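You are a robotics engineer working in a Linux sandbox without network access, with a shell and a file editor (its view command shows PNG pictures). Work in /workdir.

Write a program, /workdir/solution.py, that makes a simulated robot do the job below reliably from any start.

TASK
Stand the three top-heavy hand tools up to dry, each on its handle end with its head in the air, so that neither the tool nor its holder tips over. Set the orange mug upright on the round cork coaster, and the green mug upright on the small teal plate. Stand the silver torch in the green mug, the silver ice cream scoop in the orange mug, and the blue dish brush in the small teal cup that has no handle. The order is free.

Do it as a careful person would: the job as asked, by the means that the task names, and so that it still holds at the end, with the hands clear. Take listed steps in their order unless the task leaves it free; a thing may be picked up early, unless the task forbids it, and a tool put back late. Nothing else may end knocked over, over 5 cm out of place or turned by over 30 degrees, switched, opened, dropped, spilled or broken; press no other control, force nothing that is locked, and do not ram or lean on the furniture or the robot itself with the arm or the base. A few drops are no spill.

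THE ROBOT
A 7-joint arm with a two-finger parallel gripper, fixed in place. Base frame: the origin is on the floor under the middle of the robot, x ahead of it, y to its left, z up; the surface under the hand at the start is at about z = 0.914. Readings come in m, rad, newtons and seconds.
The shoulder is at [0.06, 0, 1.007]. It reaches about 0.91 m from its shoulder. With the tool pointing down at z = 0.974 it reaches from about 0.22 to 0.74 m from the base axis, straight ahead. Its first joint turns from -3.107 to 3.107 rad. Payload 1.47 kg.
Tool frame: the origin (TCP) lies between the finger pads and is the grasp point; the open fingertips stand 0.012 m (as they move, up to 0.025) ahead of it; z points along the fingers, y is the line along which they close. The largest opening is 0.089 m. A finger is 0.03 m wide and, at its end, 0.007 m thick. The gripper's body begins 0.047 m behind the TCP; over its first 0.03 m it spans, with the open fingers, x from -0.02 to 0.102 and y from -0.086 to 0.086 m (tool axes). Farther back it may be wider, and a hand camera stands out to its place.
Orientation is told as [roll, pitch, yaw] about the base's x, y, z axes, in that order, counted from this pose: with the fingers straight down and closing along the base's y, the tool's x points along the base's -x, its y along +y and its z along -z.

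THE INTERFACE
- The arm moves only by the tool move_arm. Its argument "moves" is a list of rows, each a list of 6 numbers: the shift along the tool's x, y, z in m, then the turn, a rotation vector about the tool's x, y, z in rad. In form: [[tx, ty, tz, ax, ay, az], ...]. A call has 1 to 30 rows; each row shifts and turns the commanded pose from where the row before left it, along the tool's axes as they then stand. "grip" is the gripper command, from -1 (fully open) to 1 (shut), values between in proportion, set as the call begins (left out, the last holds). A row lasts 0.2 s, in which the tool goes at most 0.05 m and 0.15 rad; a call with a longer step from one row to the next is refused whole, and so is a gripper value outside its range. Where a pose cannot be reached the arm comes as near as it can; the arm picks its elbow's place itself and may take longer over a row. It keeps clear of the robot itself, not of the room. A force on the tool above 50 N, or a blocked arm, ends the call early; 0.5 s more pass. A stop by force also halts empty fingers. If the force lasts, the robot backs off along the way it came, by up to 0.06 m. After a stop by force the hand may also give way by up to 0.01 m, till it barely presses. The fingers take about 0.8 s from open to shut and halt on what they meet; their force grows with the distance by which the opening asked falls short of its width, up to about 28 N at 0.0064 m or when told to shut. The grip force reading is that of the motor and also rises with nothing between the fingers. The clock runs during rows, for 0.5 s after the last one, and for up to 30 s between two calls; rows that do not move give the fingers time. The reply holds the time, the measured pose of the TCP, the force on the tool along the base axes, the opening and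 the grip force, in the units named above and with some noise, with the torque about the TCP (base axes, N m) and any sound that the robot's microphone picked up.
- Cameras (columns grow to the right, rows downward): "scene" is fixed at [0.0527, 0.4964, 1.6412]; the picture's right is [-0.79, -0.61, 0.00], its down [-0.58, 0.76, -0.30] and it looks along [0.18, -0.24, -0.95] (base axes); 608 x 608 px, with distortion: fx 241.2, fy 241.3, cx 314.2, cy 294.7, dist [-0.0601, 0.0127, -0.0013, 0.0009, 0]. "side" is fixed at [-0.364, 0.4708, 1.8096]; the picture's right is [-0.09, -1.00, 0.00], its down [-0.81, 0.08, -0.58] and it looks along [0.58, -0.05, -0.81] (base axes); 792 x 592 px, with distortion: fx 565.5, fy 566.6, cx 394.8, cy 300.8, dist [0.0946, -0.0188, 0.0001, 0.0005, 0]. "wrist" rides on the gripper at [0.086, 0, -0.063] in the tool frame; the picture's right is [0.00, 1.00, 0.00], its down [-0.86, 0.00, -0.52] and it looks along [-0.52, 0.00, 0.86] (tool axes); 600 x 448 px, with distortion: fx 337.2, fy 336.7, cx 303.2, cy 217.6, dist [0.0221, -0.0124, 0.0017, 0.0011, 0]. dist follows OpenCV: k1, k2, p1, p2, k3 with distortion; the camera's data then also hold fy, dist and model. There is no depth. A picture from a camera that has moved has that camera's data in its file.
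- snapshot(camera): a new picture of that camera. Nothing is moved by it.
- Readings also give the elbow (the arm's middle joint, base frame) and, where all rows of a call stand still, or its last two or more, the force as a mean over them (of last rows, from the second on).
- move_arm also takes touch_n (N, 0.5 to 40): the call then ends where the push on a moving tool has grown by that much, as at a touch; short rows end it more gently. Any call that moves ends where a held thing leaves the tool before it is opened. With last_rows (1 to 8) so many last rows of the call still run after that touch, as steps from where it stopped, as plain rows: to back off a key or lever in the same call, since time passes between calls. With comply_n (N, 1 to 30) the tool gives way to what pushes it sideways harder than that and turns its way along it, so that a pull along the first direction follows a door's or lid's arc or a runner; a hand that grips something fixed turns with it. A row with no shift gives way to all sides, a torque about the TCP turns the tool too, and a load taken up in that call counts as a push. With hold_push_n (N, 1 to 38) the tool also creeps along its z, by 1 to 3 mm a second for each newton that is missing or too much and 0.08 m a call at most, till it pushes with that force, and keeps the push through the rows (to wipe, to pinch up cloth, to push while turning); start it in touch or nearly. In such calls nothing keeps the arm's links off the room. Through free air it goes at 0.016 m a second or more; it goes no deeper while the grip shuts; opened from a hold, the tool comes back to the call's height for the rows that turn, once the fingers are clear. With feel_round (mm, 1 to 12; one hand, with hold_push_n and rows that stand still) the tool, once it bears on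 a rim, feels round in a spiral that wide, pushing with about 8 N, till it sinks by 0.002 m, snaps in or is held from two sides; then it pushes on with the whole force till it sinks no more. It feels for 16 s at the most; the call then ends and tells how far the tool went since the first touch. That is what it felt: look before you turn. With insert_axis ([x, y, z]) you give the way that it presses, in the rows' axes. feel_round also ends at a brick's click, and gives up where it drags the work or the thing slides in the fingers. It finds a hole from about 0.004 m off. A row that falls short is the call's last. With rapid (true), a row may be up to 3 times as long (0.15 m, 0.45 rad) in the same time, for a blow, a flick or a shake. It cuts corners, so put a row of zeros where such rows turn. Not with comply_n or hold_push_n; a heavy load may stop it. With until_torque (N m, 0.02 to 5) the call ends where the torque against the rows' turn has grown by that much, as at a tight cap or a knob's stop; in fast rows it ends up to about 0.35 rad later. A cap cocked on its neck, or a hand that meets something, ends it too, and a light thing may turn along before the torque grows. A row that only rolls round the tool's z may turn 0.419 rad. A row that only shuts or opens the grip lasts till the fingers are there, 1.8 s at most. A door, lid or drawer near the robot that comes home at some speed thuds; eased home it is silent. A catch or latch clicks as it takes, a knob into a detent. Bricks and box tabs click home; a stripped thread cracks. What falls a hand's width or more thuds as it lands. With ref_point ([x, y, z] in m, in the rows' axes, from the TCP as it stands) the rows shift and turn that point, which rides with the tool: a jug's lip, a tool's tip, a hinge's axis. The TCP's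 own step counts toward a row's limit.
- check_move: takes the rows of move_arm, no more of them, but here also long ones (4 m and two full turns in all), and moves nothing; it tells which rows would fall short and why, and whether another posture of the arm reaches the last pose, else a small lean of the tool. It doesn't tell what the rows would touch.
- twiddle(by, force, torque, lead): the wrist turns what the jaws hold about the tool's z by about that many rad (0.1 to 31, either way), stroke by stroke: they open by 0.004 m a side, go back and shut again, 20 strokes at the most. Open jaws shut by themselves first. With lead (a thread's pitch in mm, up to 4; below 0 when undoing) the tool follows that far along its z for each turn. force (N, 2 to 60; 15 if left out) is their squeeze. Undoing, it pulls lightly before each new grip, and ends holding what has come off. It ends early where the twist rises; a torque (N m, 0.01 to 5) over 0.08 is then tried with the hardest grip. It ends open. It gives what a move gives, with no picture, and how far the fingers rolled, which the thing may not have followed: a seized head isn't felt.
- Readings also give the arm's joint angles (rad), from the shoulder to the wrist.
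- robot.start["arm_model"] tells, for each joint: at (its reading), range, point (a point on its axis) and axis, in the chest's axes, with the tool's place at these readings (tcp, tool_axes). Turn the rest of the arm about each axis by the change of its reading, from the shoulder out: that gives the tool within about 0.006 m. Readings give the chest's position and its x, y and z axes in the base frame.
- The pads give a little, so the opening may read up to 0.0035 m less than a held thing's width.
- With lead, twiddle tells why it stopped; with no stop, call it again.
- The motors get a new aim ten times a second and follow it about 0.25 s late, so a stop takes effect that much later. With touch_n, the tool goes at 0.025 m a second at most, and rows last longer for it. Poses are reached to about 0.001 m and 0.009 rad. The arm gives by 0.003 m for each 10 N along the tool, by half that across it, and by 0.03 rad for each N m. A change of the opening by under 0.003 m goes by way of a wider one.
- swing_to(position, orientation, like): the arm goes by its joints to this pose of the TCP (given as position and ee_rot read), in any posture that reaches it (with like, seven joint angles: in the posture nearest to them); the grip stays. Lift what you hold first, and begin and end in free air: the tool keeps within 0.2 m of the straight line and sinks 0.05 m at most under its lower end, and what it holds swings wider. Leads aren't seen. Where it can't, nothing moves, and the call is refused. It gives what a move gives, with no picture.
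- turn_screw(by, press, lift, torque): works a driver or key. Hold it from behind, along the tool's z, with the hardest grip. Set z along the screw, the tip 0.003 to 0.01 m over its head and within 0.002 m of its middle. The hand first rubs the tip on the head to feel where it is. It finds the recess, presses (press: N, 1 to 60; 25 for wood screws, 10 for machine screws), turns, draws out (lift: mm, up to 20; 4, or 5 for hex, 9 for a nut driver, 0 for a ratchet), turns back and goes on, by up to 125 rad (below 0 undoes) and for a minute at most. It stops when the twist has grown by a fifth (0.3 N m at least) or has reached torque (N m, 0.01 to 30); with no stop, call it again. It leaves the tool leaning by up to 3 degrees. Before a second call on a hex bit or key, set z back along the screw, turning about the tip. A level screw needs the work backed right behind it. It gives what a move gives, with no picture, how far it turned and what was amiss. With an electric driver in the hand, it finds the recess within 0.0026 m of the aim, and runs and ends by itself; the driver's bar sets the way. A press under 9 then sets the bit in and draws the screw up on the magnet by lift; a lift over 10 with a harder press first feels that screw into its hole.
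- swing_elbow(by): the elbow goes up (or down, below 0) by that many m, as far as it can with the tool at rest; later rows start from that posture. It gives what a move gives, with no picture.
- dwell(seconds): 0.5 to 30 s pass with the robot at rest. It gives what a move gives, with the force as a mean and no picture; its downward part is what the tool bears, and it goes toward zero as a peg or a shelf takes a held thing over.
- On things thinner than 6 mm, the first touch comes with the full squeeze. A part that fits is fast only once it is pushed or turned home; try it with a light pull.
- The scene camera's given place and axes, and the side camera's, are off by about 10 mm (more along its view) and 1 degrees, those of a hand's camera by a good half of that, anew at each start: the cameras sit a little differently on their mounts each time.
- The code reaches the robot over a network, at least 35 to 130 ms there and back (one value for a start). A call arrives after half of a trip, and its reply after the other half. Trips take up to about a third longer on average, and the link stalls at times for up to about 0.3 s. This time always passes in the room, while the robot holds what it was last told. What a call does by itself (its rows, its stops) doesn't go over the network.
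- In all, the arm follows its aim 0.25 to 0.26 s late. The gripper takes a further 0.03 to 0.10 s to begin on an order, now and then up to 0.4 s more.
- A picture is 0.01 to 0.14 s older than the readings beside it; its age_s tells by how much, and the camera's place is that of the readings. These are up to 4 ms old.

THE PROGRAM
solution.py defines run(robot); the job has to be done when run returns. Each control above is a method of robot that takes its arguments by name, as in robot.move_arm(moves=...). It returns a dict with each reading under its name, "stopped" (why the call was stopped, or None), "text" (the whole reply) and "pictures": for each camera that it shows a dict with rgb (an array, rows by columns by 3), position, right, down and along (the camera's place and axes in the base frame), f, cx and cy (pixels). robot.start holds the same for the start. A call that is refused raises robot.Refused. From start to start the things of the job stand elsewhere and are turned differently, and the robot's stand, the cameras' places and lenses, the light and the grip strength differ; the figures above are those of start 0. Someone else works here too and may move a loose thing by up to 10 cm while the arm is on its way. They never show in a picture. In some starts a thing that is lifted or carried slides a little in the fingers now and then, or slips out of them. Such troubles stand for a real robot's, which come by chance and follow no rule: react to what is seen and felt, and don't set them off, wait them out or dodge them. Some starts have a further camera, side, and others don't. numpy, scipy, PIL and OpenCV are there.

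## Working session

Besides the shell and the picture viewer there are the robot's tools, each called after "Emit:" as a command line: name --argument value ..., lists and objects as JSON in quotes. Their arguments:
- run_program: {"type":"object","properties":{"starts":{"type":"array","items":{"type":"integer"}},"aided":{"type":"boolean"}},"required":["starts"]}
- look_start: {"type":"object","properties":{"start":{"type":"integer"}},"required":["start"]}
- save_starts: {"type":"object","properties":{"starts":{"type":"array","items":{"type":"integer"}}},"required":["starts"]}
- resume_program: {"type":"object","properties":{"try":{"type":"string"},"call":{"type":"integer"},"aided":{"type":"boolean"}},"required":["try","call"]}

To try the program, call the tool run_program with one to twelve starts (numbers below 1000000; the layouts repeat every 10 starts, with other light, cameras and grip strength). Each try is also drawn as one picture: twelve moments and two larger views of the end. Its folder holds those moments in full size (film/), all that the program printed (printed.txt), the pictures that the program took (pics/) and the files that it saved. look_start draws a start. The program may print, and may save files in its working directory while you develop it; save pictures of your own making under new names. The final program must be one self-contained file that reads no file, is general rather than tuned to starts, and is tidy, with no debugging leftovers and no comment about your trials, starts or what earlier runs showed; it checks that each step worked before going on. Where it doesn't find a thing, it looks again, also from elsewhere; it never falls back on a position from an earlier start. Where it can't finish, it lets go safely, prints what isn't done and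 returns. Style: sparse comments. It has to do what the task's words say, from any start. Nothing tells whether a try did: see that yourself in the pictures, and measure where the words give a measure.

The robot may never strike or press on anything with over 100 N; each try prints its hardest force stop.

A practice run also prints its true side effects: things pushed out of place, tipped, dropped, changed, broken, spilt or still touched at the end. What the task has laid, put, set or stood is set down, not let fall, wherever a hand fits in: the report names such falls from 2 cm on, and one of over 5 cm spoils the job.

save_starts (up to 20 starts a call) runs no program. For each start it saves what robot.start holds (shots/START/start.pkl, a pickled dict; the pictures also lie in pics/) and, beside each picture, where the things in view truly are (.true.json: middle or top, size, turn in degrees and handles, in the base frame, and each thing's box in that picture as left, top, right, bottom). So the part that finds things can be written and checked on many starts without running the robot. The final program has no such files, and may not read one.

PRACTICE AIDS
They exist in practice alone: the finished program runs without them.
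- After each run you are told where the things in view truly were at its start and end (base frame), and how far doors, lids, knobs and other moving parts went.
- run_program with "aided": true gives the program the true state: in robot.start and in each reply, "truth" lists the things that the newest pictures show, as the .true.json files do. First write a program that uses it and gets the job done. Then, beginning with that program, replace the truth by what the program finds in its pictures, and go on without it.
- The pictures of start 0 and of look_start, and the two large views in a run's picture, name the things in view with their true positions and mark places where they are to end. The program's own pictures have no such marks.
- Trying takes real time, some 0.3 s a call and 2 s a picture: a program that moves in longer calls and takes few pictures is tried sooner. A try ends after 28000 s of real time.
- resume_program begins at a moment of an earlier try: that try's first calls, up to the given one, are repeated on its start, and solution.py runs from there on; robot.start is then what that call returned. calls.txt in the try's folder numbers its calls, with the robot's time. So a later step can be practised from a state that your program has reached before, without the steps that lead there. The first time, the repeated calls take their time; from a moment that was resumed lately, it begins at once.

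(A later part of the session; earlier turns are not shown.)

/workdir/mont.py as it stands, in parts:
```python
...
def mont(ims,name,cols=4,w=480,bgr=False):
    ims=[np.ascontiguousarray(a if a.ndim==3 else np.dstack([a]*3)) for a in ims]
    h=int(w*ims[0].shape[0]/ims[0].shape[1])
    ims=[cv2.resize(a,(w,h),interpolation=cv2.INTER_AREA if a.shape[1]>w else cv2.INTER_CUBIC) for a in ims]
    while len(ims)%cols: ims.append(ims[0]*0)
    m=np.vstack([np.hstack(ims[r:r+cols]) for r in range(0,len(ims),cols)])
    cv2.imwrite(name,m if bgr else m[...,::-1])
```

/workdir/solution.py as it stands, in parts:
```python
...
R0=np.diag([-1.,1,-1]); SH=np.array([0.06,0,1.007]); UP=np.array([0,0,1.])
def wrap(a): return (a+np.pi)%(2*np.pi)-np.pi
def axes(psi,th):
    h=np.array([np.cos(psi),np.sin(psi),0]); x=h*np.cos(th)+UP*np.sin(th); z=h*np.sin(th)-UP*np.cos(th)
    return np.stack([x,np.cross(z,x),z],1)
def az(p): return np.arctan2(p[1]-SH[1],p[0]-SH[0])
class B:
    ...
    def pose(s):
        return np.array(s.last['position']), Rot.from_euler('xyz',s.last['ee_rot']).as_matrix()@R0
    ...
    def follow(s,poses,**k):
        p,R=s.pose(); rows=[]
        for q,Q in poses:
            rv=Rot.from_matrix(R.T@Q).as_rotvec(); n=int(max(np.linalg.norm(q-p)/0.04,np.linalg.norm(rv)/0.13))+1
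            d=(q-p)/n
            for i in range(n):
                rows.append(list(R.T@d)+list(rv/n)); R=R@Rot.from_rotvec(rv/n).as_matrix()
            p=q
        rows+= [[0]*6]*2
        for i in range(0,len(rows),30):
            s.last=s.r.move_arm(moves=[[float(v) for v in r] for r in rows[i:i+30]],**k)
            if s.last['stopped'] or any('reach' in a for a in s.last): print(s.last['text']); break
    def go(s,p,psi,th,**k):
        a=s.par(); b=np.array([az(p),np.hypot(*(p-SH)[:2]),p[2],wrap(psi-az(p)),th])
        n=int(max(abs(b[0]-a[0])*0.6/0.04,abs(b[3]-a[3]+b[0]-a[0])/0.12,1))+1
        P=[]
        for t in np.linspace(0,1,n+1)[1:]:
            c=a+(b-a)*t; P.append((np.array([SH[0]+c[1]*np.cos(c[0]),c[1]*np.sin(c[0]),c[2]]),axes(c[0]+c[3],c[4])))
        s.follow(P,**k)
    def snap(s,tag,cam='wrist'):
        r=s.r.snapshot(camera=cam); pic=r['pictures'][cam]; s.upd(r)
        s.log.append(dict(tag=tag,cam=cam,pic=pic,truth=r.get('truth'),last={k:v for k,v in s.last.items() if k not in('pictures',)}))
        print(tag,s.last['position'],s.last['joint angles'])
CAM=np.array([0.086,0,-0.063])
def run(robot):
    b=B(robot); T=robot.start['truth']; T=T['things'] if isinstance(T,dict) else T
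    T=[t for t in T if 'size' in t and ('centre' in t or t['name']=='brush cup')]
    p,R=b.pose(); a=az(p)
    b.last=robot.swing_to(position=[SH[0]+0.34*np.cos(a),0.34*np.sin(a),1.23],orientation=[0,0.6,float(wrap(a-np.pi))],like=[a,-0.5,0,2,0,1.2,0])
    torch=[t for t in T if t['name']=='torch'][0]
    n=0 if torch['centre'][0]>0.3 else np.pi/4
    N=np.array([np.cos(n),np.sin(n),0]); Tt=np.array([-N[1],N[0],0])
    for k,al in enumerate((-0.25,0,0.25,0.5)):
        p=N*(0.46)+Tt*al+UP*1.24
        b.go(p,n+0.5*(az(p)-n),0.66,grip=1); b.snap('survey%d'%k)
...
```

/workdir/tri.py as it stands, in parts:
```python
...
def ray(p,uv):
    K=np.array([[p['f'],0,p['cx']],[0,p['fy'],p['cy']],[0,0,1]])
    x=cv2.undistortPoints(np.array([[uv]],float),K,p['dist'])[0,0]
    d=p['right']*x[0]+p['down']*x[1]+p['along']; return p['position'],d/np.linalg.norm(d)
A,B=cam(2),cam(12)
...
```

View /workdir/v/a.png

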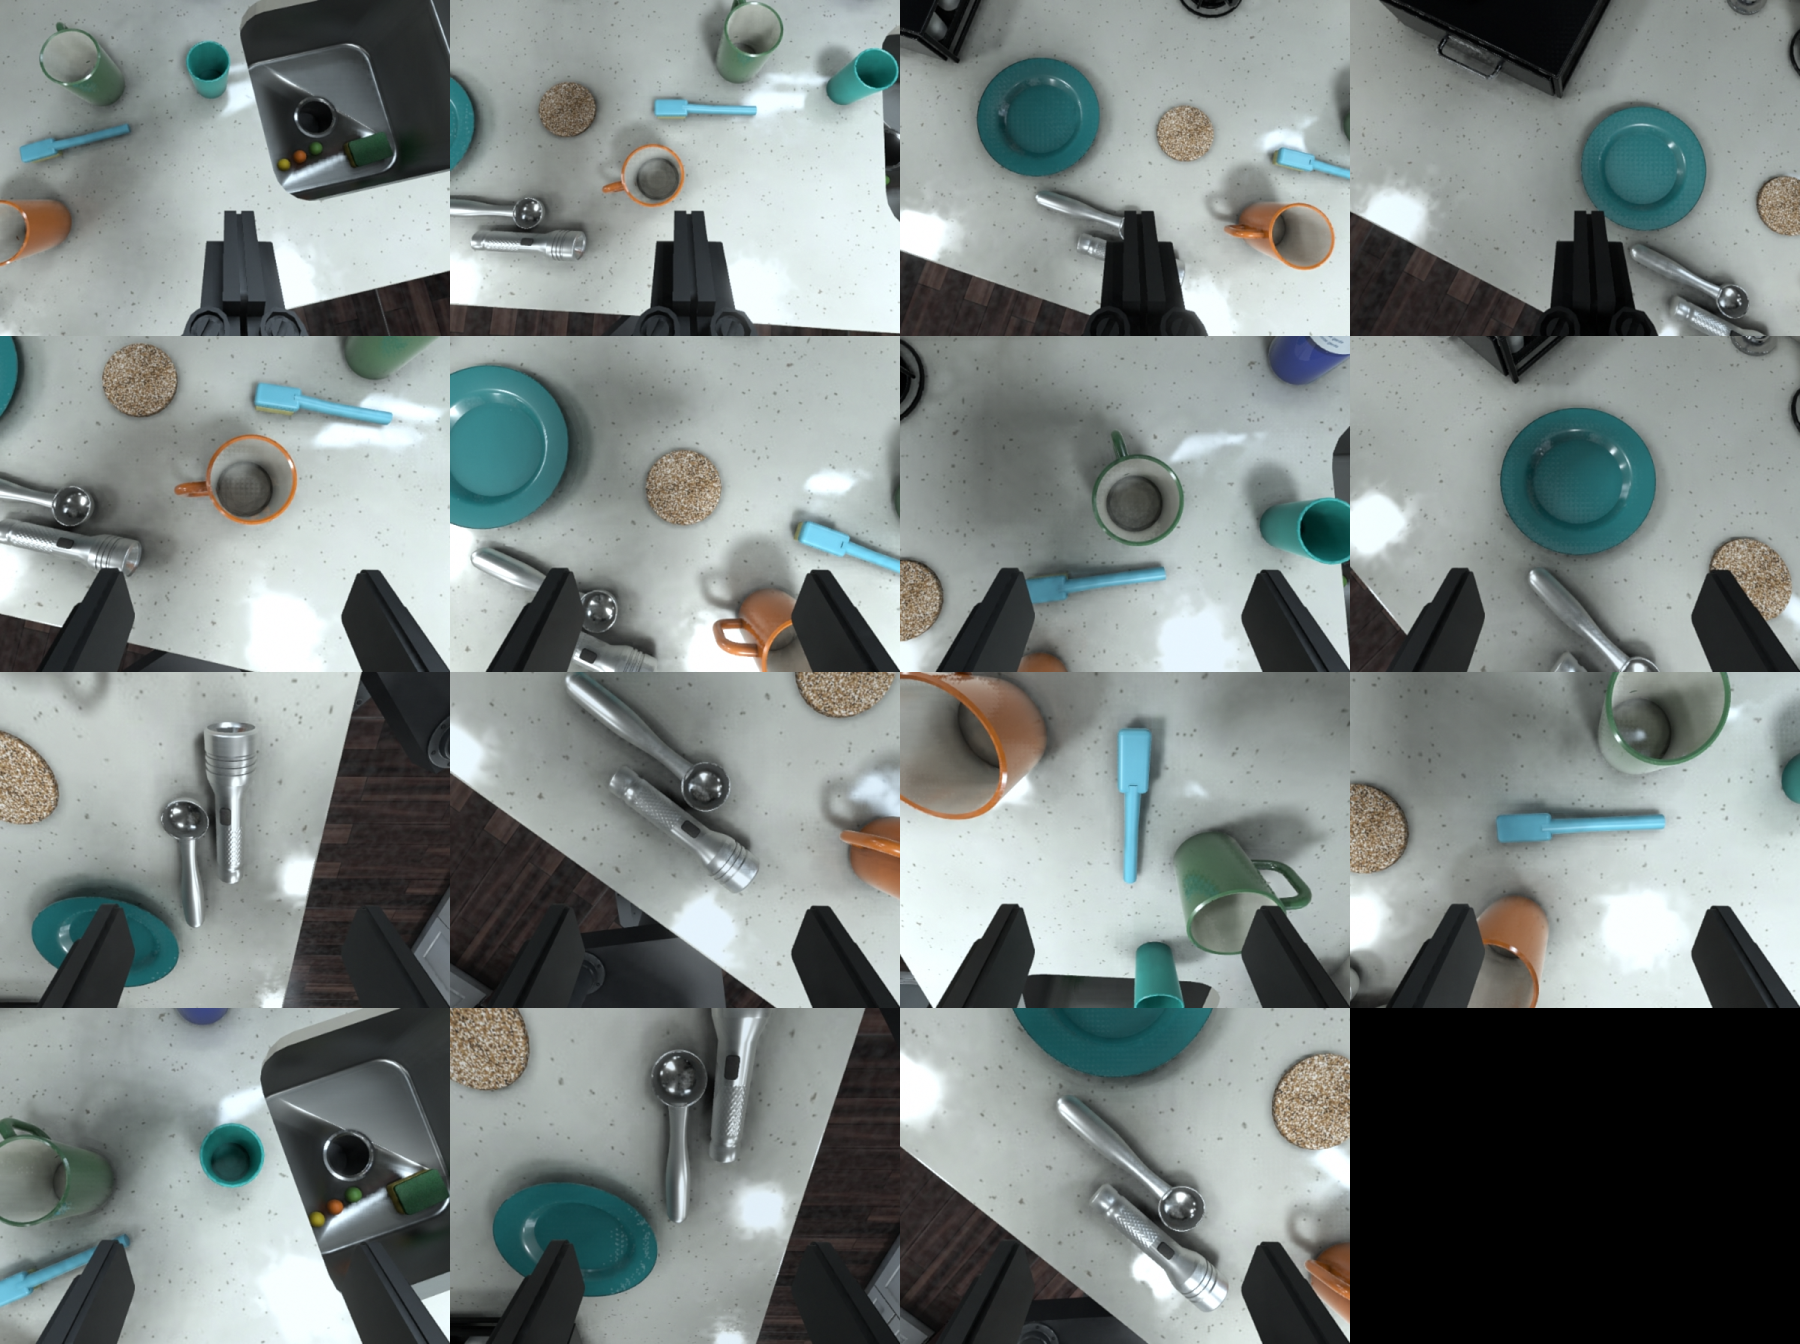

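```bash
mkdir -p /workdir/src; cd /workdir; cat > cam0.py <<'E'
import numpy as np, cv2, pickle, glob
from scipy.spatial.transform import Rotation as Rot
from scipy.optimize import least_squares
TOP=0.914
class View:
    def __init__(s,pic):
        s.rgb=pic['rgb']; s.h,s.w=s.rgb.shape[:2]
        s.K=np.array([[pic['f'],0,pic['cx']],[0,pic.get('fy',pic['f']),pic['cy']],[0,0,1.]])
        s.dist=np.array(pic.get('dist',np.zeros(5)),float)
        s.R0=Rot.from_matrix(np.stack([pic['right'],pic['down'],pic['along']],1)).as_matrix(); s.p0=np.array(pic['position'])
        s.mount(np.zeros(6))
    def mount(s,e):
        s.R=s.R0@Rot.from_rotvec(e[3:6]).as_matrix(); s.p=s.p0+s.R0@e[:3]
    def project(s,P):
        c=(np.asarray(P)-s.p)@s.R; z=np.maximum(c[...,2],1e-3); x=c[...,0]/z; y=c[...,1]/z
        r=x*x+y*y; k1,k2,p1,p2,k3=s.dist; bad=r>3.5; r=np.minimum(r,3.5); g=1+r*(k1+r*(k2+r*k3))
        u=s.K[0,0]*(x*g+2*p1*x*y+p2*(r+2*x*x))+s.K[0,2]; v=s.K[1,1]*(y*g+p1*(r+2*y*y)+2*p2*x*y)+s.K[1,2]
        return np.where(bad[...,None],-1e4,np.stack([u,v],-1))
    def norm(s,uv):
        x=cv2.undistortPoints(np.asarray(uv,float).reshape(-1,1,2),s.K,s.dist)[:,0]; return np.c_[x,np.ones(len(x))]
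    def ground(s,uv,z=TOP):
        d=s.norm(uv)@s.R.T; return s.p+d*((z-s.p[2])/d[:,2])[:,None]
    def sample(s,img,P,interp=cv2.INTER_LINEAR):
        uv=s.project(P).astype(np.float32); return cv2.remap(img,uv[...,0],uv[...,1],interp)
def grid(c,half,res,z,ang=0):
    half=np.broadcast_to(half,2)
    a=np.arange(-round(half[0]/res),round(half[0]/res)+1)*res; b=np.arange(-round(half[1]/res),round(half[1]/res)+1)*res
    A,B=np.meshgrid(a,b); cs,sn=np.cos(ang),np.sin(ang)
    return np.stack([c[0]+A*cs-B*sn,c[1]+A*sn+B*cs,np.full(A.shape,z)],-1)
def speck(v):
    if not hasattr(v,'sp'):
        g=np.log(cv2.GaussianBlur(v.rgb.astype(np.float32).mean(2),(0,0),0.7)+8)
        med=cv2.medianBlur(v.rgb,11).astype(np.float32); m=med.mean(2)
        ok=((m>70)&((med.max(2)-med.min(2))<0.25*m)&(cv2.morphologyEx(m,cv2.MORPH_GRADIENT,np.ones((7,7)))<14)).astype(np.uint8)
        ok=cv2.erode(ok,np.ones((5,5),np.uint8),borderValue=0).astype(np.float32)
        v.sp=np.dstack([np.clip(cv2.GaussianBlur(g,(0,0),3)-g,-0.15,0.15)*ok,ok])
    return v.sp
def matches(a,b,reach=0.024):
    res=0.001; r=int(reach/res); n=24
    ca,cb=(v.ground([[v.w/2,v.h/2]])[0] for v in (a,b))
    if np.linalg.norm(ca-cb)>0.4: return []
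    G=grid((ca+cb)/2,0.28,res,TOP); A,B=a.sample(speck(a),G),b.sample(speck(b),G); out=[]
    for i in range(n+r,len(G)-n-r,40):
        for j in range(n+r,len(G)-n-r,40):
            pa=A[i-n:i+n+1,j-n:j+n+1]
            if pa[...,1].mean()<0.85 or B[i-n:i+n+1,j-n:j+n+1,1].mean()<0.85: continue
            c=cv2.matchTemplate(B[i-n-r:i+n+r+1,j-n-r:j+n+r+1,0].copy(),pa[...,0].copy(),cv2.TM_CCOEFF_NORMED)
            y,x=np.unravel_index(c.argmax(),c.shape)
            if c[y,x]<0.5 or min(x,y)==0 or max(x,y)==2*r: continue
            sub=lambda l,m,h:0.5*(l-h)/(l-2*m+h-1e-9)
            d=np.array([x-r+sub(*c[y,x-1:x+2]),y-r+sub(*c[y-1:y+2,x]),0])*res
            out.append((a.project(G[i,j]),b.project(G[i,j]+d)))
    return out
def calibrate(views,e0=np.zeros(6),reach=0.024,freez=False,verbose=True):
    for v in views: v.mount(e0)
    M=[]
    for i,a in enumerate(views):
        for b in views[:i]:
            m=matches(a,b,reach)
            if len(m)>=4: m=np.array(m); M.append((a,b,a.norm(m[:,0]),b.norm(m[:,1])))
    def res(e):
        for v in views: v.mount(e)
        z=TOP+(e[6] if freez else 0)
        def hit(v,x): d=x@v.R.T; return (v.p+d*((z-v.p[2])/d[:,2])[:,None])[:,:2]
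        return np.concatenate([(hit(a,x)-hit(b,y)).ravel()/0.0004 for a,b,x,y in M]+[e[:3]/0.01,e[3:6]/0.02,e[6:]/0.01])
    s=least_squares(res,np.r_[e0,0],loss='soft_l1',x_scale=0.01)
    s=least_squares(res,s.x,loss='cauchy',x_scale=0.01)
    r=res(s.x)
    if verbose: print(len(M),len(r)//2,'med res mm',round(np.median(abs(r))*0.4,3),(s.x*1000).round(1))
    return s.x[:6]
def load(d):
    L=pickle.load(open(d+'/log.pkl','rb'))
    for l in L: l['v']=View(l['pic'])
    return L
if __name__=='__main__':
    import time; E={}
    for i in range(10):
        L=load(f'runs/003_start{i}'); V=[l['v'] for l in L if l['cam']=='wrist']
        t=time.time(); e=calibrate(V[:4]); print('   t',round(time.time()-t,1))
        e=calibrate(V,e,0.005); calibrate(V,e,0.004,True); E[i]=e
    pickle.dump(E,open('E.pkl','wb'))
E
python3 cam0.py
```

```text
3 118 med res mm 0.12 [-3.4 -1.4 -9.1 -6.8 -5.7  2.9  0. ]
   t 1.4
60 1258 med res mm 0.142 [-1.8 -0.9 -8.9 -7.  -5.   5.1  0. ]
60 1280 med res mm 0.129 [-1.8 -1.  -8.8 -7.1 -5.   5.1 -0.2]
3 92 med res mm 0.148 [-3.3 -1.9  4.5  1.1  3.9 -7.3  0. ]
   t 1.0
64 1001 med res mm 0.161 [-4.7 -2.7  4.5 -0.8  3.9 -8.6  0. ]
64 1008 med res mm 0.147 [-4.6 -3.   5.  -1.1  3.9 -8.6 -0.6]
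3 109 med res mm 0.132 [  1.1   1.4   3.3  -1.8   0.7 -17.5   0. ]
   t 0.8
58 935 med res mm 0.155 [  0.7   3.3   3.8  -1.3   1.3 -16.9   0. ]
62 1054 med res mm 0.173 [  0.8   2.7   4.6  -2.6   1.3 -16.8  -1. ]
3 95 med res mm 0.06 [-1.5  1.5 11.8 -5.9 -3.1 -0.2  0. ]
   t 0.8
39 663 med res mm 0.135 [-2.1 -2.5 10.9 -7.1 -2.5 -0.4  0. ]
53 831 med res mm 0.138 [-2.2 -2.8 11.7 -7.8 -2.3 -0.5 -0.9]
3 99 med res mm 0.09 [ 0.6  0.5 -5.2  3.6  2.6  4.3  0. ]
   t 0.7
61 1116 med res mm 0.158 [ 2.8  1.4 -4.9  3.   2.3  6.2  0. ]
63 1138 med res mm 0.135 [ 2.9  1.2 -4.4  2.9  2.2  6.1 -0.6]
3 79 med res mm 0.121 [  4.5  -0.4   2.    6.3 -11.7  -4.5   0. ]
   t 0.7
62 979 med res mm 0.177 [  4.8  -0.    2.2   5.8 -11.2  -3.8   0. ]
62 971 med res mm 0.171 [  4.8  -0.4   2.9   5.3 -11.4  -4.   -0.9]
3 92 med res mm 0.12 [-1.4  5.4 -2.  -4.9 -3.6  2.1  0. ]
   t 0.7
63 1097 med res mm 0.182 [-1.7  2.9 -2.6 -5.9 -3.2  2.3  0. ]
64 1119 med res mm 0.167 [-1.8  2.6 -2.1 -6.  -3.3  2.  -0.6]
3 93 med res mm 0.11 [ -1.9  -3.1 -11.2   1.8   0.4  -4.5   0. ]
   t 0.7
63 926 med res mm 0.181 [ -1.5  -0.3 -10.4   2.7   1.4  -3.2   0. ]
62 970 med res mm 0.179 [-1.4 -0.8 -9.7  1.6  1.4 -3.2 -0.9]
3 89 med res mm 0.119 [-3.2  4.7 -3.9 -3.8 -3.9  1.2  0. ]
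   t 0.8
61 1008 med res mm 0.101 [-3.   4.2 -4.1 -3.5 -3.7  1.3  0. ]
61 1008 med res mm 0.095 [-3.   4.1 -4.  -3.6 -3.6  1.3 -0.1]
3 122 med res mm 0.102 [ 4.1  6.5  5.5  6.9  4.8 -2.9  0. ]
   t 1.1
45 908 med res mm 0.156 [ 3.4  3.4  4.7  6.6  5.3 -3.7  0. ]
64 1309 med res mm 0.133 [ 3.4  3.6  4.6  7.   5.3 -3.8  0.2]
```

```bash
cd /workdir; cat > shp.py <<'E'
from cam0 import *; from mont import mont
E=pickle.load(open('E.pkl','rb'))
out=[]
for name,z in (('torch',0.934),('ice cream scoop',0.929),('dish brush',0.935)):
  for i in (0,3,6,8):
    L=load(f'runs/003_start{i}')
    l=[l for l in L if l['tag']=='top '+name][0]; v=l['v']; v.mount(E[i])
    t=[t for t in l['truth'] if t['name']==name][0]
    G=grid(t['centre'],(0.11,0.04),0.00025,z,np.radians(t['yaw']))
    o=v.sample(v.rgb,G,cv2.INTER_CUBIC).copy()
    for x in range(0,881,40):
        cv2.line(o,(x,0),(x,14 if (x-440)%200 else 30),(255,0,0),1)
    for y in range(0,321,40): cv2.line(o,(0,y),(14 if y!=160 else 30,y),(255,0,0),1)
    out.append(o)
mont(out,'v/a.png',2,881)
E
python3 shp.py
```

```text
(no output)
```

View /workdir/v/a.png

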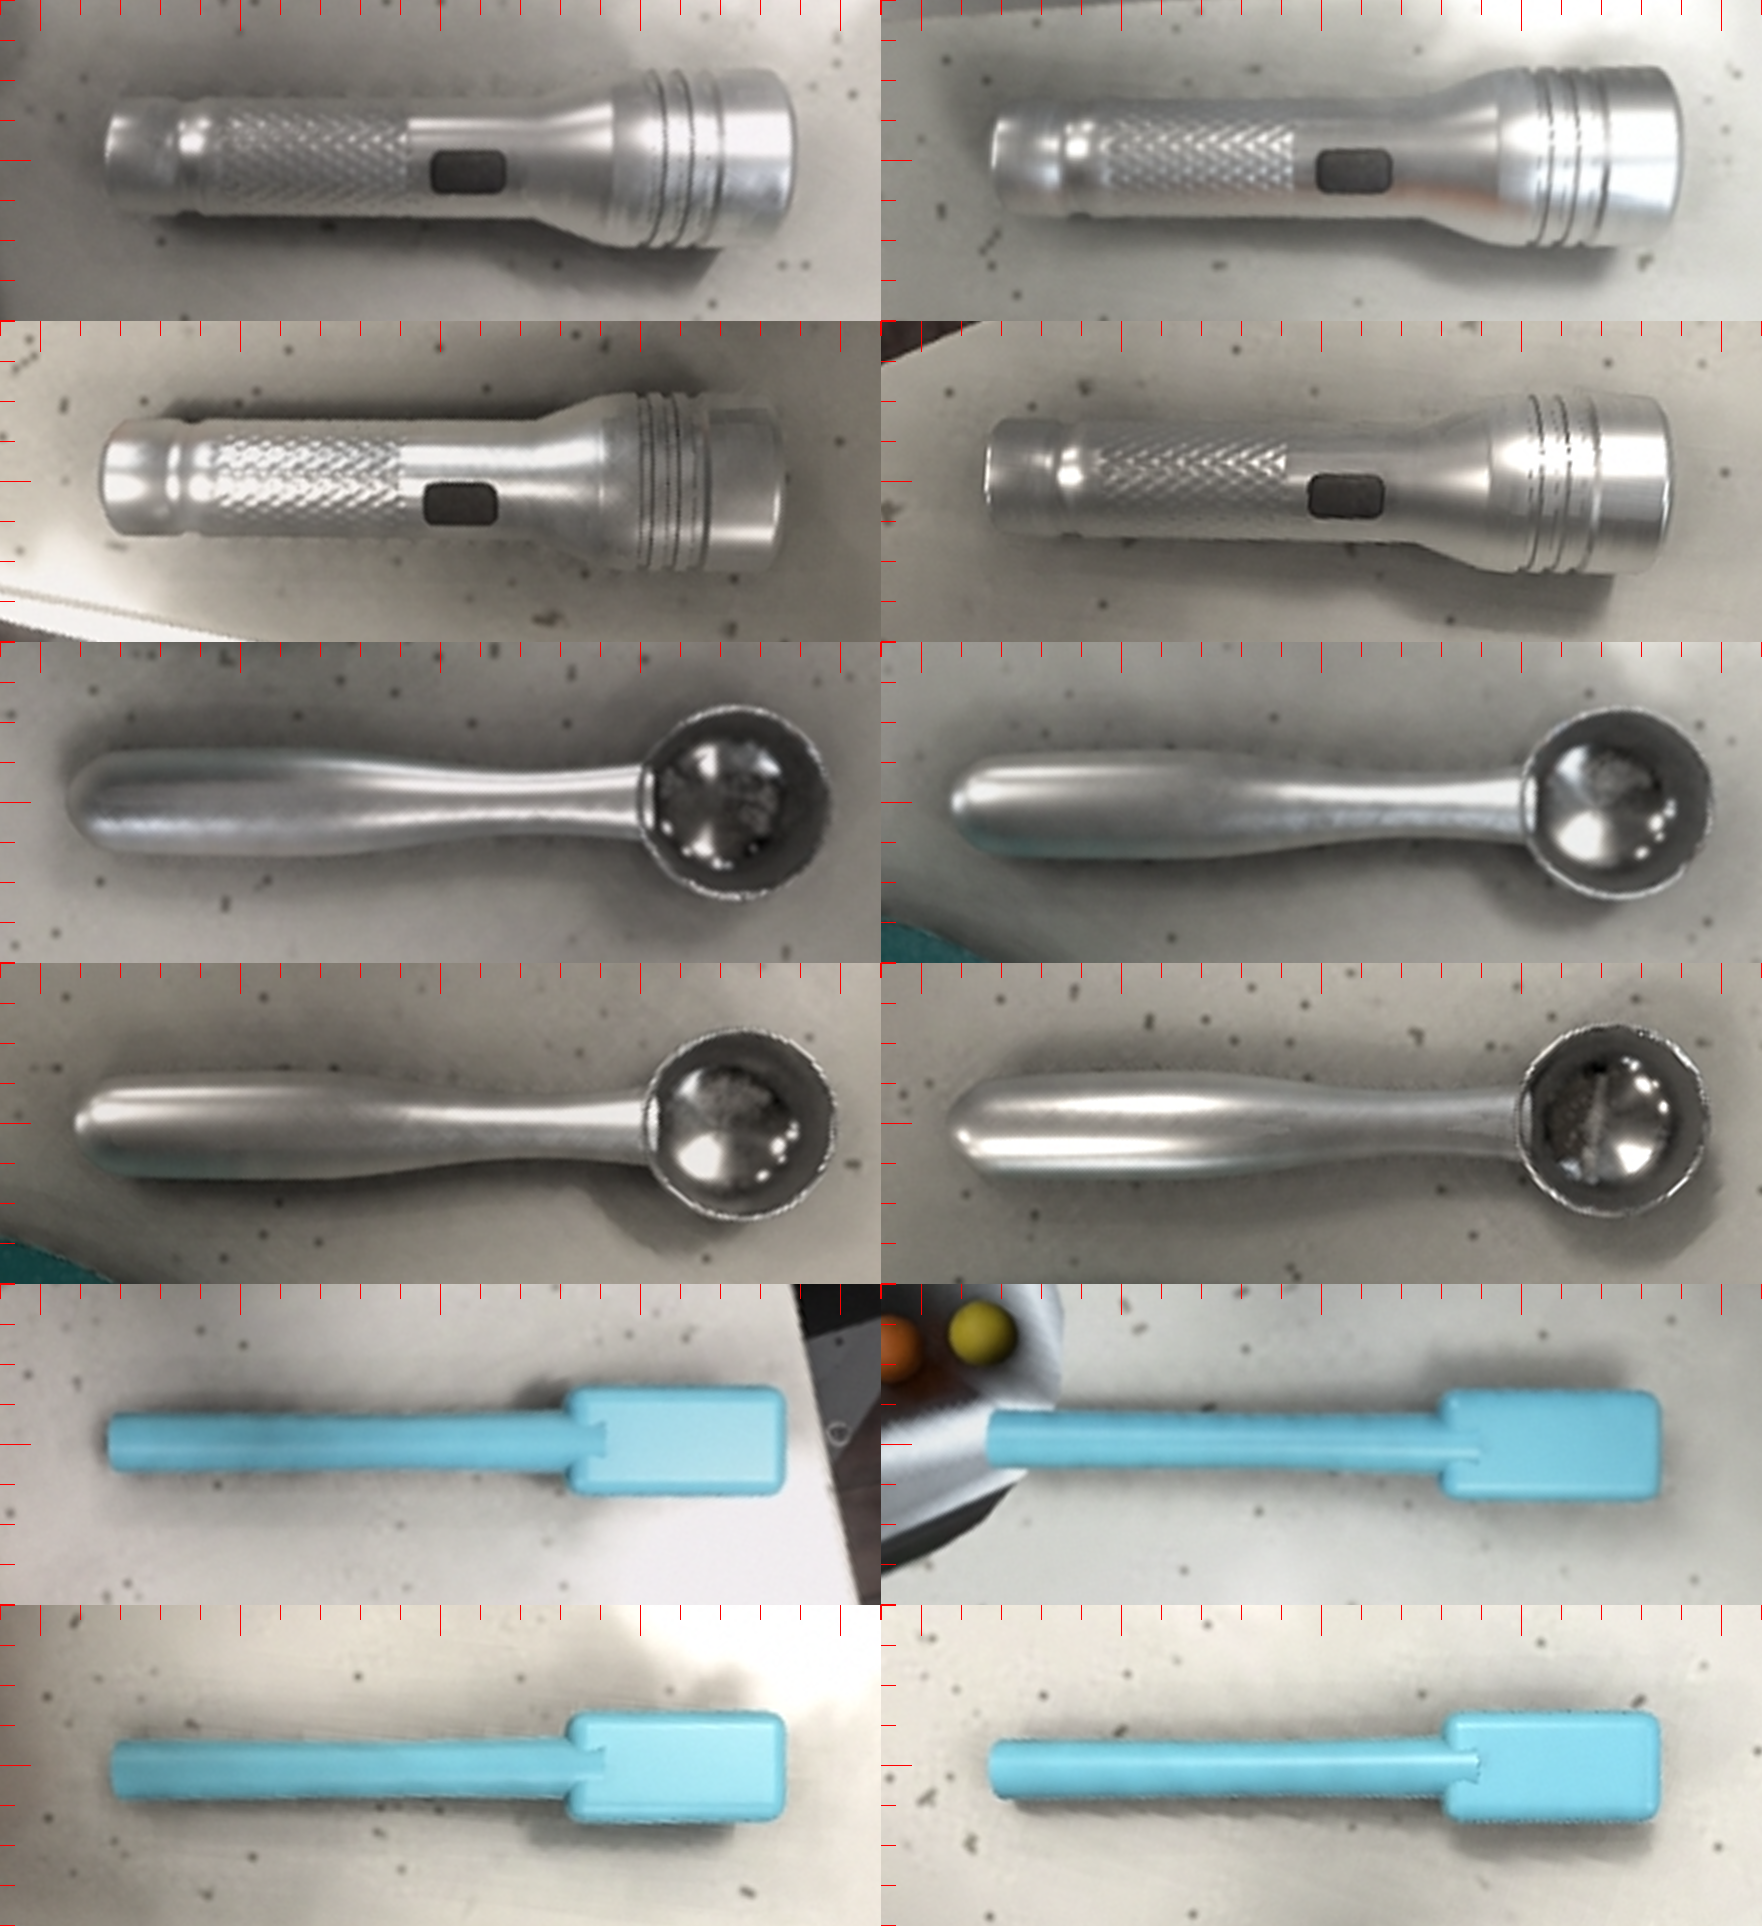

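```bash
cd /workdir; cat > shp2.py <<'E'
from cam0 import *; from mont import mont
E=pickle.load(open('E.pkl','rb'))
out=[]
for name in ('dish brush','ice cream scoop','mug','brush cup'):
  C=[]
  for i in range(10):
    L=load(f'runs/003_start{i}')
    for l in L:
      if l['cam']!='wrist': continue
      v=l['v']; v.mount(E[i])
      for t in l['truth']:
        if t['name']!=name or 'centre' not in t: continue
        c=np.array(t['centre']); y=np.radians(t['yaw']); h=np.array([np.cos(y),np.sin(y),0]); n=np.array([-h[1],h[0],0])
        hw=0.09 if name[0] in 'di' else 0.06
        uv=v.project(np.array([c+h*hw,c-h*hw,c+[0,0,0.04]]))
        if (uv<5).any() or (uv[:,0]>595).any() or (uv[:,1]>440).any(): continue
        if ((uv[:,1]>290)&((abs(uv[:,0]-300)>120) if 'survey' not in l['tag'] else abs(uv[:,0]-300)<90)).any(): continue
        d=v.p-c; s=abs(d@n)/np.linalg.norm(d)
        A,B=np.meshgrid(np.arange(-440,441)*0.00025,np.arange(-80,401)[::-1]*0.00025)
        o=v.sample(v.rgb,np.r_[c[:2],TOP]+A[...,None]*h+B[...,None]*[0,0,1],cv2.INTER_CUBIC).copy()
        for x in range(0,881,40): cv2.line(o,(x,0),(x,14 if (x-440)%200 else 30),(255,0,0),1)
        for y in range(0,481,40): cv2.line(o,(0,y),(14 if y!=400 else 40,y),(255,0,0),1)
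        cv2.putText(o,'%d %s %.2f'%(i,l['tag'],s),(50,60),0,0.7,(255,0,0),2)
        C.append((s,o))
  C.sort(key=lambda a:-a[0]); out+=[c[1] for c in C[:2]]
mont(out,'v/a.png',2,881)
E
python3 shp2.py
```

```text
(no output)
```

View /workdir/v/a.png

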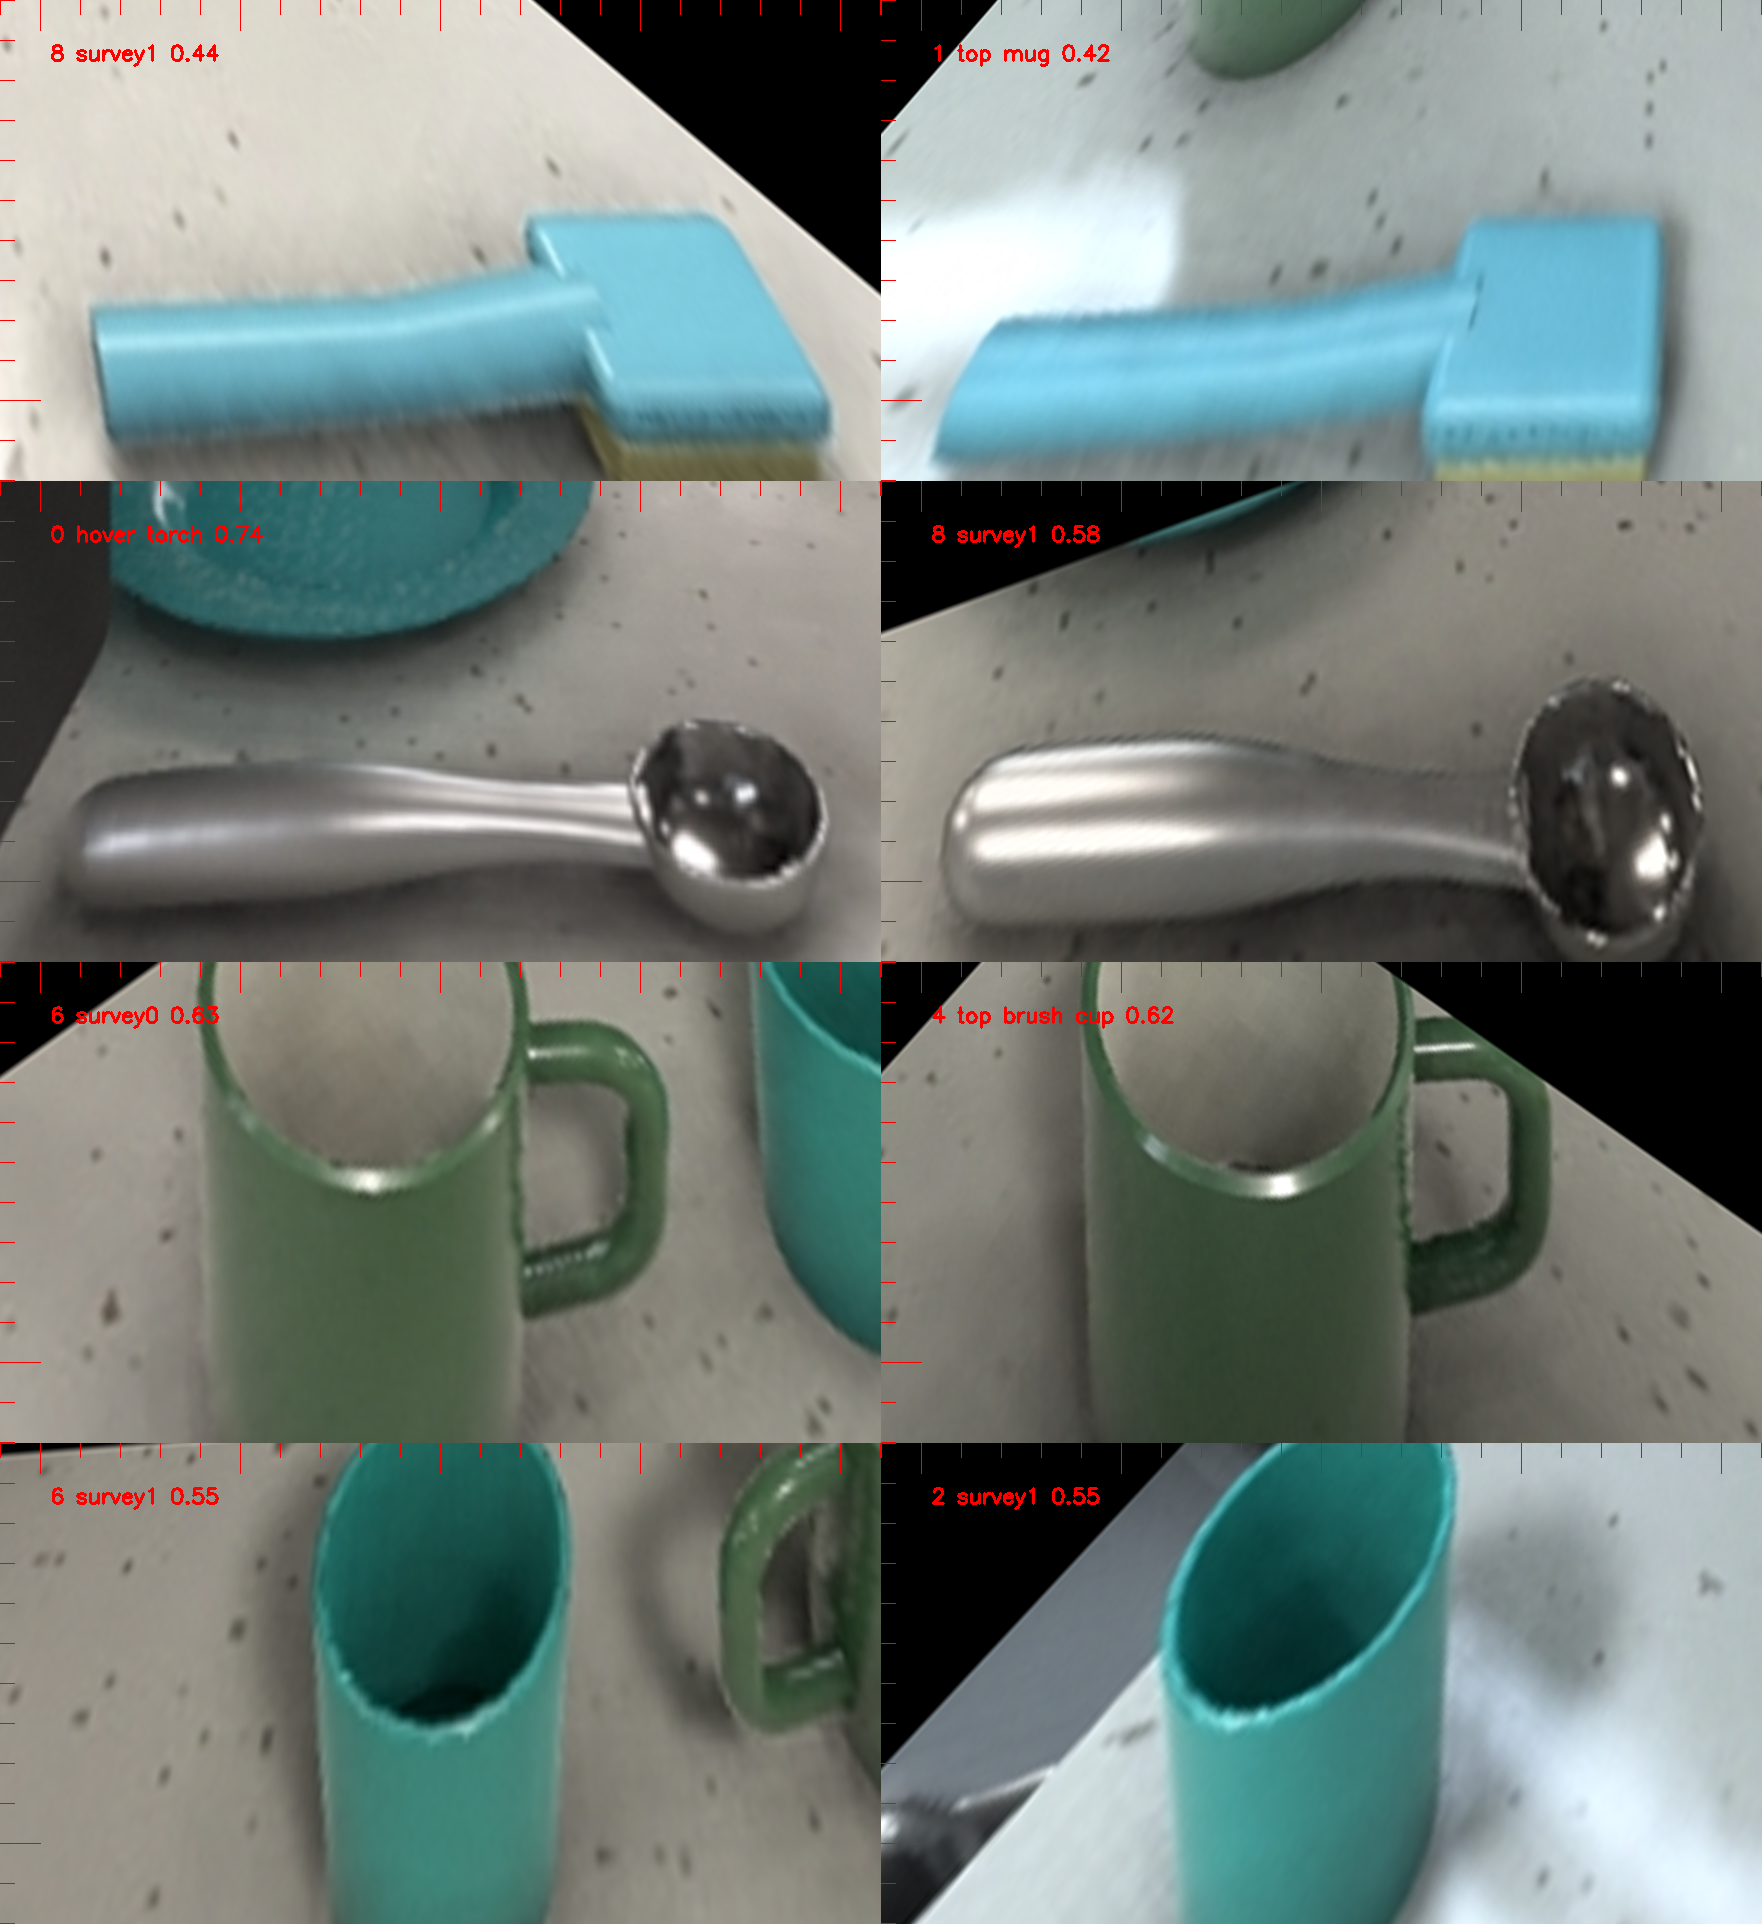

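```bash
cd /workdir; cat > col.py <<'E'
from cam0 import *
E=pickle.load(open('E.pkl','rb'))
def chroma(rgb):
    f=rgb.astype(np.float32); s=f[::4,::4].reshape(-1,3); m=s.max(1)
    k=(m>np.percentile(m,45))&(m<248)&(m-s.min(1)<0.25*m)
    w=np.median(s[k],0); l=np.log(f/w+0.08)
    return np.dstack([l[...,0]-l[...,1],l[...,2]-l[...,1],(f/w).mean(2)]),w
S={}
an=np.linspace(0,6.28,40); ring=np.c_[np.cos(an),np.sin(an),0*an]
for i in range(10):
    L=load(f'runs/003_start{i}')
    for l in L:
        v=l['v']
        if l['cam']!='wrist': continue
        v.mount(E[i]); C,w=chroma(v.rgb)
        if l['tag'] in('survey1',): print(i,w)
        mugs=0
        for t in l['truth']:
            if 'centre' not in t or 'size' not in t: continue
            c=np.array(t['centre']); y=np.radians(t['yaw']); h=np.array([np.cos(y),np.sin(y),0]); n=t['name']
            if n=='mug':
                c=c-0.019*h; n='orange' if mugs==0 else 'green'; mugs+=1
                d=(v.p-c)*[1,1,0]; D=np.linalg.norm(d)
                PP={n+' rim':c+ring*0.0385+[0,0,0.047], n+' in':c+ring*0.033+[0,0,0.047]}
                if D>0.12: a=np.arctan2(d[1],d[0])+np.linspace(-1,1,20); PP[n+' side']=c+np.c_[np.cos(a),np.sin(a),0*a]*0.04
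            elif n=='brush cup': PP={'cup':c+ring*0.024+[0,0,0.037],'cup rim':c+ring*0.03+[0,0,0.037]}
            elif n=='side plate': PP={'plate':c+ring*0.085+[0,0,0.01]}
            elif n=='cork coaster': PP={'cork':c+ring*0.035+[0,0,0.003]}
            elif n=='dish brush': PP={'brush':c+np.linspace(-0.07,0.07,20)[:,None]*h}
            elif n in('torch','ice cream scoop'): PP={n:c+np.linspace(-0.07,0.07,20)[:,None]*h}
            else: continue
            for k,P in PP.items():
                uv=v.project(P)
                if (uv<3).any() or (uv[:,0]>596).any() or (uv[:,1]>285).any(): continue
                S.setdefault(k,[]).append(np.median(v.sample(C,P[None])[0],0))
for k,a in sorted(S.items()):
    a=np.array(a); hue=np.degrees(np.arctan2(a[:,1],a[:,0]))%360; sat=np.hypot(a[:,0],a[:,1])
    print(k.ljust(16),len(a),'hue',np.percentile(hue,[0,5,50,95,100]).round(),'sat',np.percentile(sat,[0,5,50,95,100]).round(2),'val',np.percentile(a[:,2],[0,50,100]).round(2))
E
python3 col.py
```

```text
0 [187. 182. 176.]
1 [199. 209. 206.]
2 [187. 196. 196.]
3 [191. 191. 184.]
4 [201. 198. 187.]
5 [200. 194. 182.]
6 [190. 183. 172.]
7 [181. 180. 171.]
8 [183. 179. 171.]
9 [154. 155. 149.]
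brush            22 hue [161. 161. 163. 164. 165.] sat [0.33 0.35 0.43 0.5  0.51] val [0.71 0.91 1.07]
cork             46 hue [313. 314. 316. 317. 319.] sat [0.18 0.19 0.2  0.22 0.24] val [0.43 0.69 0.85]
cup              28 hue [181. 181. 182. 182. 183.] sat [0.9  0.92 0.99 1.02 1.05] val [0.24 0.33 0.42]
cup rim          27 hue [179. 179. 180. 180. 181.] sat [0.51 0.61 0.67 0.76 0.76] val [0.42 0.68 0.78]
green in         20 hue [257. 261. 271. 286. 299.] sat [0.03 0.03 0.04 0.05 0.05] val [0.63 0.78 0.87]
green rim        18 hue [216. 216. 219. 225. 225.] sat [0.11 0.2  0.29 0.33 0.34] val [0.39 0.49 0.72]
green side       31 hue [215. 220. 223. 228. 232.] sat [0.08 0.09 0.22 0.31 0.32] val [0.36 0.51 0.76]
ice cream scoop  30 hue [ 59.  72. 106. 125. 349.] sat [0.01 0.01 0.02 0.03 0.06] val [0.6  0.73 1.47]
orange in        23 hue [306. 311. 318. 328. 331.] sat [0.03 0.05 0.07 0.12 0.15] val [0.56 0.67 0.75]
orange rim       22 hue [311. 311. 316. 320. 321.] sat [0.48 0.53 0.61 0.75 0.77] val [0.52 0.6  0.7 ]
orange side      16 hue [318. 321. 324. 331. 333.] sat [0.17 0.22 0.48 0.56 0.6 ] val [0.42 0.63 0.82]
plate            13 hue [176. 176. 176. 177. 177.] sat [0.58 0.6  0.68 0.76 0.77] val [0.39 0.44 0.58]
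torch            22 hue [ 86.  86. 111. 122. 125.] sat [0.02 0.02 0.03 0.05 0.07] val [0.6  0.8  1.45]
```

```bash
cd /workdir; python3 - <<'E'
s=open('solution.py').read()
s=s[:s.index('CAM=')].replace("print(tag,s.last['position'],s.last['joint angles'])","P(tag,s.last['position'],s.last['joint angles'],s.last['gripper_width'],s.last['grip_force'],[(t['name'],t['centre'],t['yaw'],t['tilt'],t['foot_top_z']) for t in r['truth'] if t['name']==s.cur and 'centre' in t])").replace("print(s.last['text']); break","P('STOP',{k:v for k,v in s.last.items() if k not in('text','pictures','truth','chest axes','chest position')}); break").replace("P=[]","PP=[]").replace("P.append","PP.append").replace("s.follow(P,","s.follow(PP,")
s+='''
F=open('log.txt','w')
def P(*a): print(*a,file=F,flush=True)
def H(a): return np.array([np.cos(a),np.sin(a),0])
def G(w): return float(1-2*w/0.089)
def run(robot):
    b=B(robot); T=[t for t in robot.start['truth'] if 'centre' in t and 'size' in t]
    get=lambda n:[t for t in T if t['name']==n]
    def grip(g): b.last=robot.move_arm(moves=[[0]*6],grip=g)
    def line(p,R,**k): b.follow([(p,R)],**k); P('  err',((np.array(b.last['position'])-p)*1000).round(1))
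    def weigh():
        r=robot.dwell(seconds=2); P('  F',r['mean force'],np.mean([robot.move_arm(moves=[[0]*6])['ft_torque'] for i in range(5)],0).round(3))
    p,R=b.pose(); a=az(p)
    b.last=robot.swing_to(position=[SH[0]+0.34*np.cos(a),0.34*np.sin(a),1.23],orientation=[0,0.6,float(wrap(a-np.pi))],like=[a,-0.5,0,2,0,1.2,0])
    weigh()
    hold={}
    for m,t,dz,nm in zip(get('mug'),(get('cork coaster')[0],get('side plate')[0]),(0.007,0.005),('ice cream scoop','torch')):
        b.cur='mug'
        y=np.radians(m['yaw']); c=np.array(m['centre'])-0.0185*H(y); c[2]=1.009; psi=az(c); th=0.7
        sd=-np.sign(np.sin(y-psi)); R=axes(psi,th)
        p=c+sd*0.038*H(psi+np.pi/2)+np.array([0,0,-0.008])-0.003*H(psi)
        b.go(p+UP*0.12,psi,th,grip=G(0.035)); line(p+UP*0.05,R); line(p,R,touch_n=6); b.snap('at mug'); grip(1); b.snap('shut')
        line(p+UP*0.12,R); b.snap('lifted'); b.snap('lifted','side'); weigh()
        d=np.array(t['centre']); d[2]=1.009+dz; psi=az(d); R=axes(psi,th)
        q=d+sd*0.038*H(psi+np.pi/2)+np.array([0,0,-0.008])-0.003*H(psi)
        b.go(np.r_[(p[:2]+q[:2])*0.4,q[2]+0.12],az((p+q)/2),th); b.go(q+UP*0.12,psi,th); line(q+UP*0.015,R); b.snap('above'); line(q-UP*0.01,R,touch_n=3); b.snap('down'); grip(G(0.035)); line(q+UP*0.15,R); b.snap('placed')
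        hold[nm]=np.r_[d[:2],0.92+dz]
    hold['dish brush']=np.r_[get('brush cup')[0]['centre'][:2],0.918]
    for nm,foot,s,w,zt,zf,be,f in (('torch',0.0835,0.143,0.06,0.021,0.015,0.36,0.015),('dish brush',0.085,0.137,0.045,0.029,0.007,0.40,0.012),('ice cream scoop',0.095,0.122,0.035,0.028,0.013,0.36,0.008)):
        b.cur=nm; t=get(nm)[0]; psi=np.radians(t['yaw']); c=np.array(t['centre']); al=0.15
        ft=c-foot*H(psi); ft[2]=0.914+zf; p=ft+s*H(psi); p[2]=0.914+zt+0.002; R=axes(psi,-al)
        if nm=='torch': p[2]+=0.003
        b.go(p+UP*0.24,psi,-al,grip=G(w)); line(p+UP*0.05,R); line(p,R,touch_n=6); b.snap('at tool'); grip(1); b.snap('shut')
        p=b.pose()[0]; fl=R.T@(ft-p)
        line(p+UP*0.1,R); b.snap('lifted'); b.snap('lifted','side'); weigh(); line(p+UP*0.27,R)
        d=hold[nm]; psi=az(d); th=np.pi/2-al-be; R=axes(psi,th)
        q=d+UP*0.12-R@fl
        b.go(q,psi,th); line(q,R); b.snap('above'); b.snap('above','side')
        q=d+UP*0.02-f*H(psi)-R@fl; line(q,R); line(q-UP*0.03,R,touch_n=2.5); b.snap('down'); b.snap('down','side')
        q=b.pose()[0]; grip(G(w)); b.snap('open'); b.snap('open','side'); line(q-R[:,2]*0.07,R); line(q-R[:,2]*0.07+UP*0.15,R);  b.snap('end'); b.snap('end','side')
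    pickle.dump(b.log,open('log.pkl','wb'))
'''
open('solution.py','w').write(s)
E
```

```text
(no output)
```

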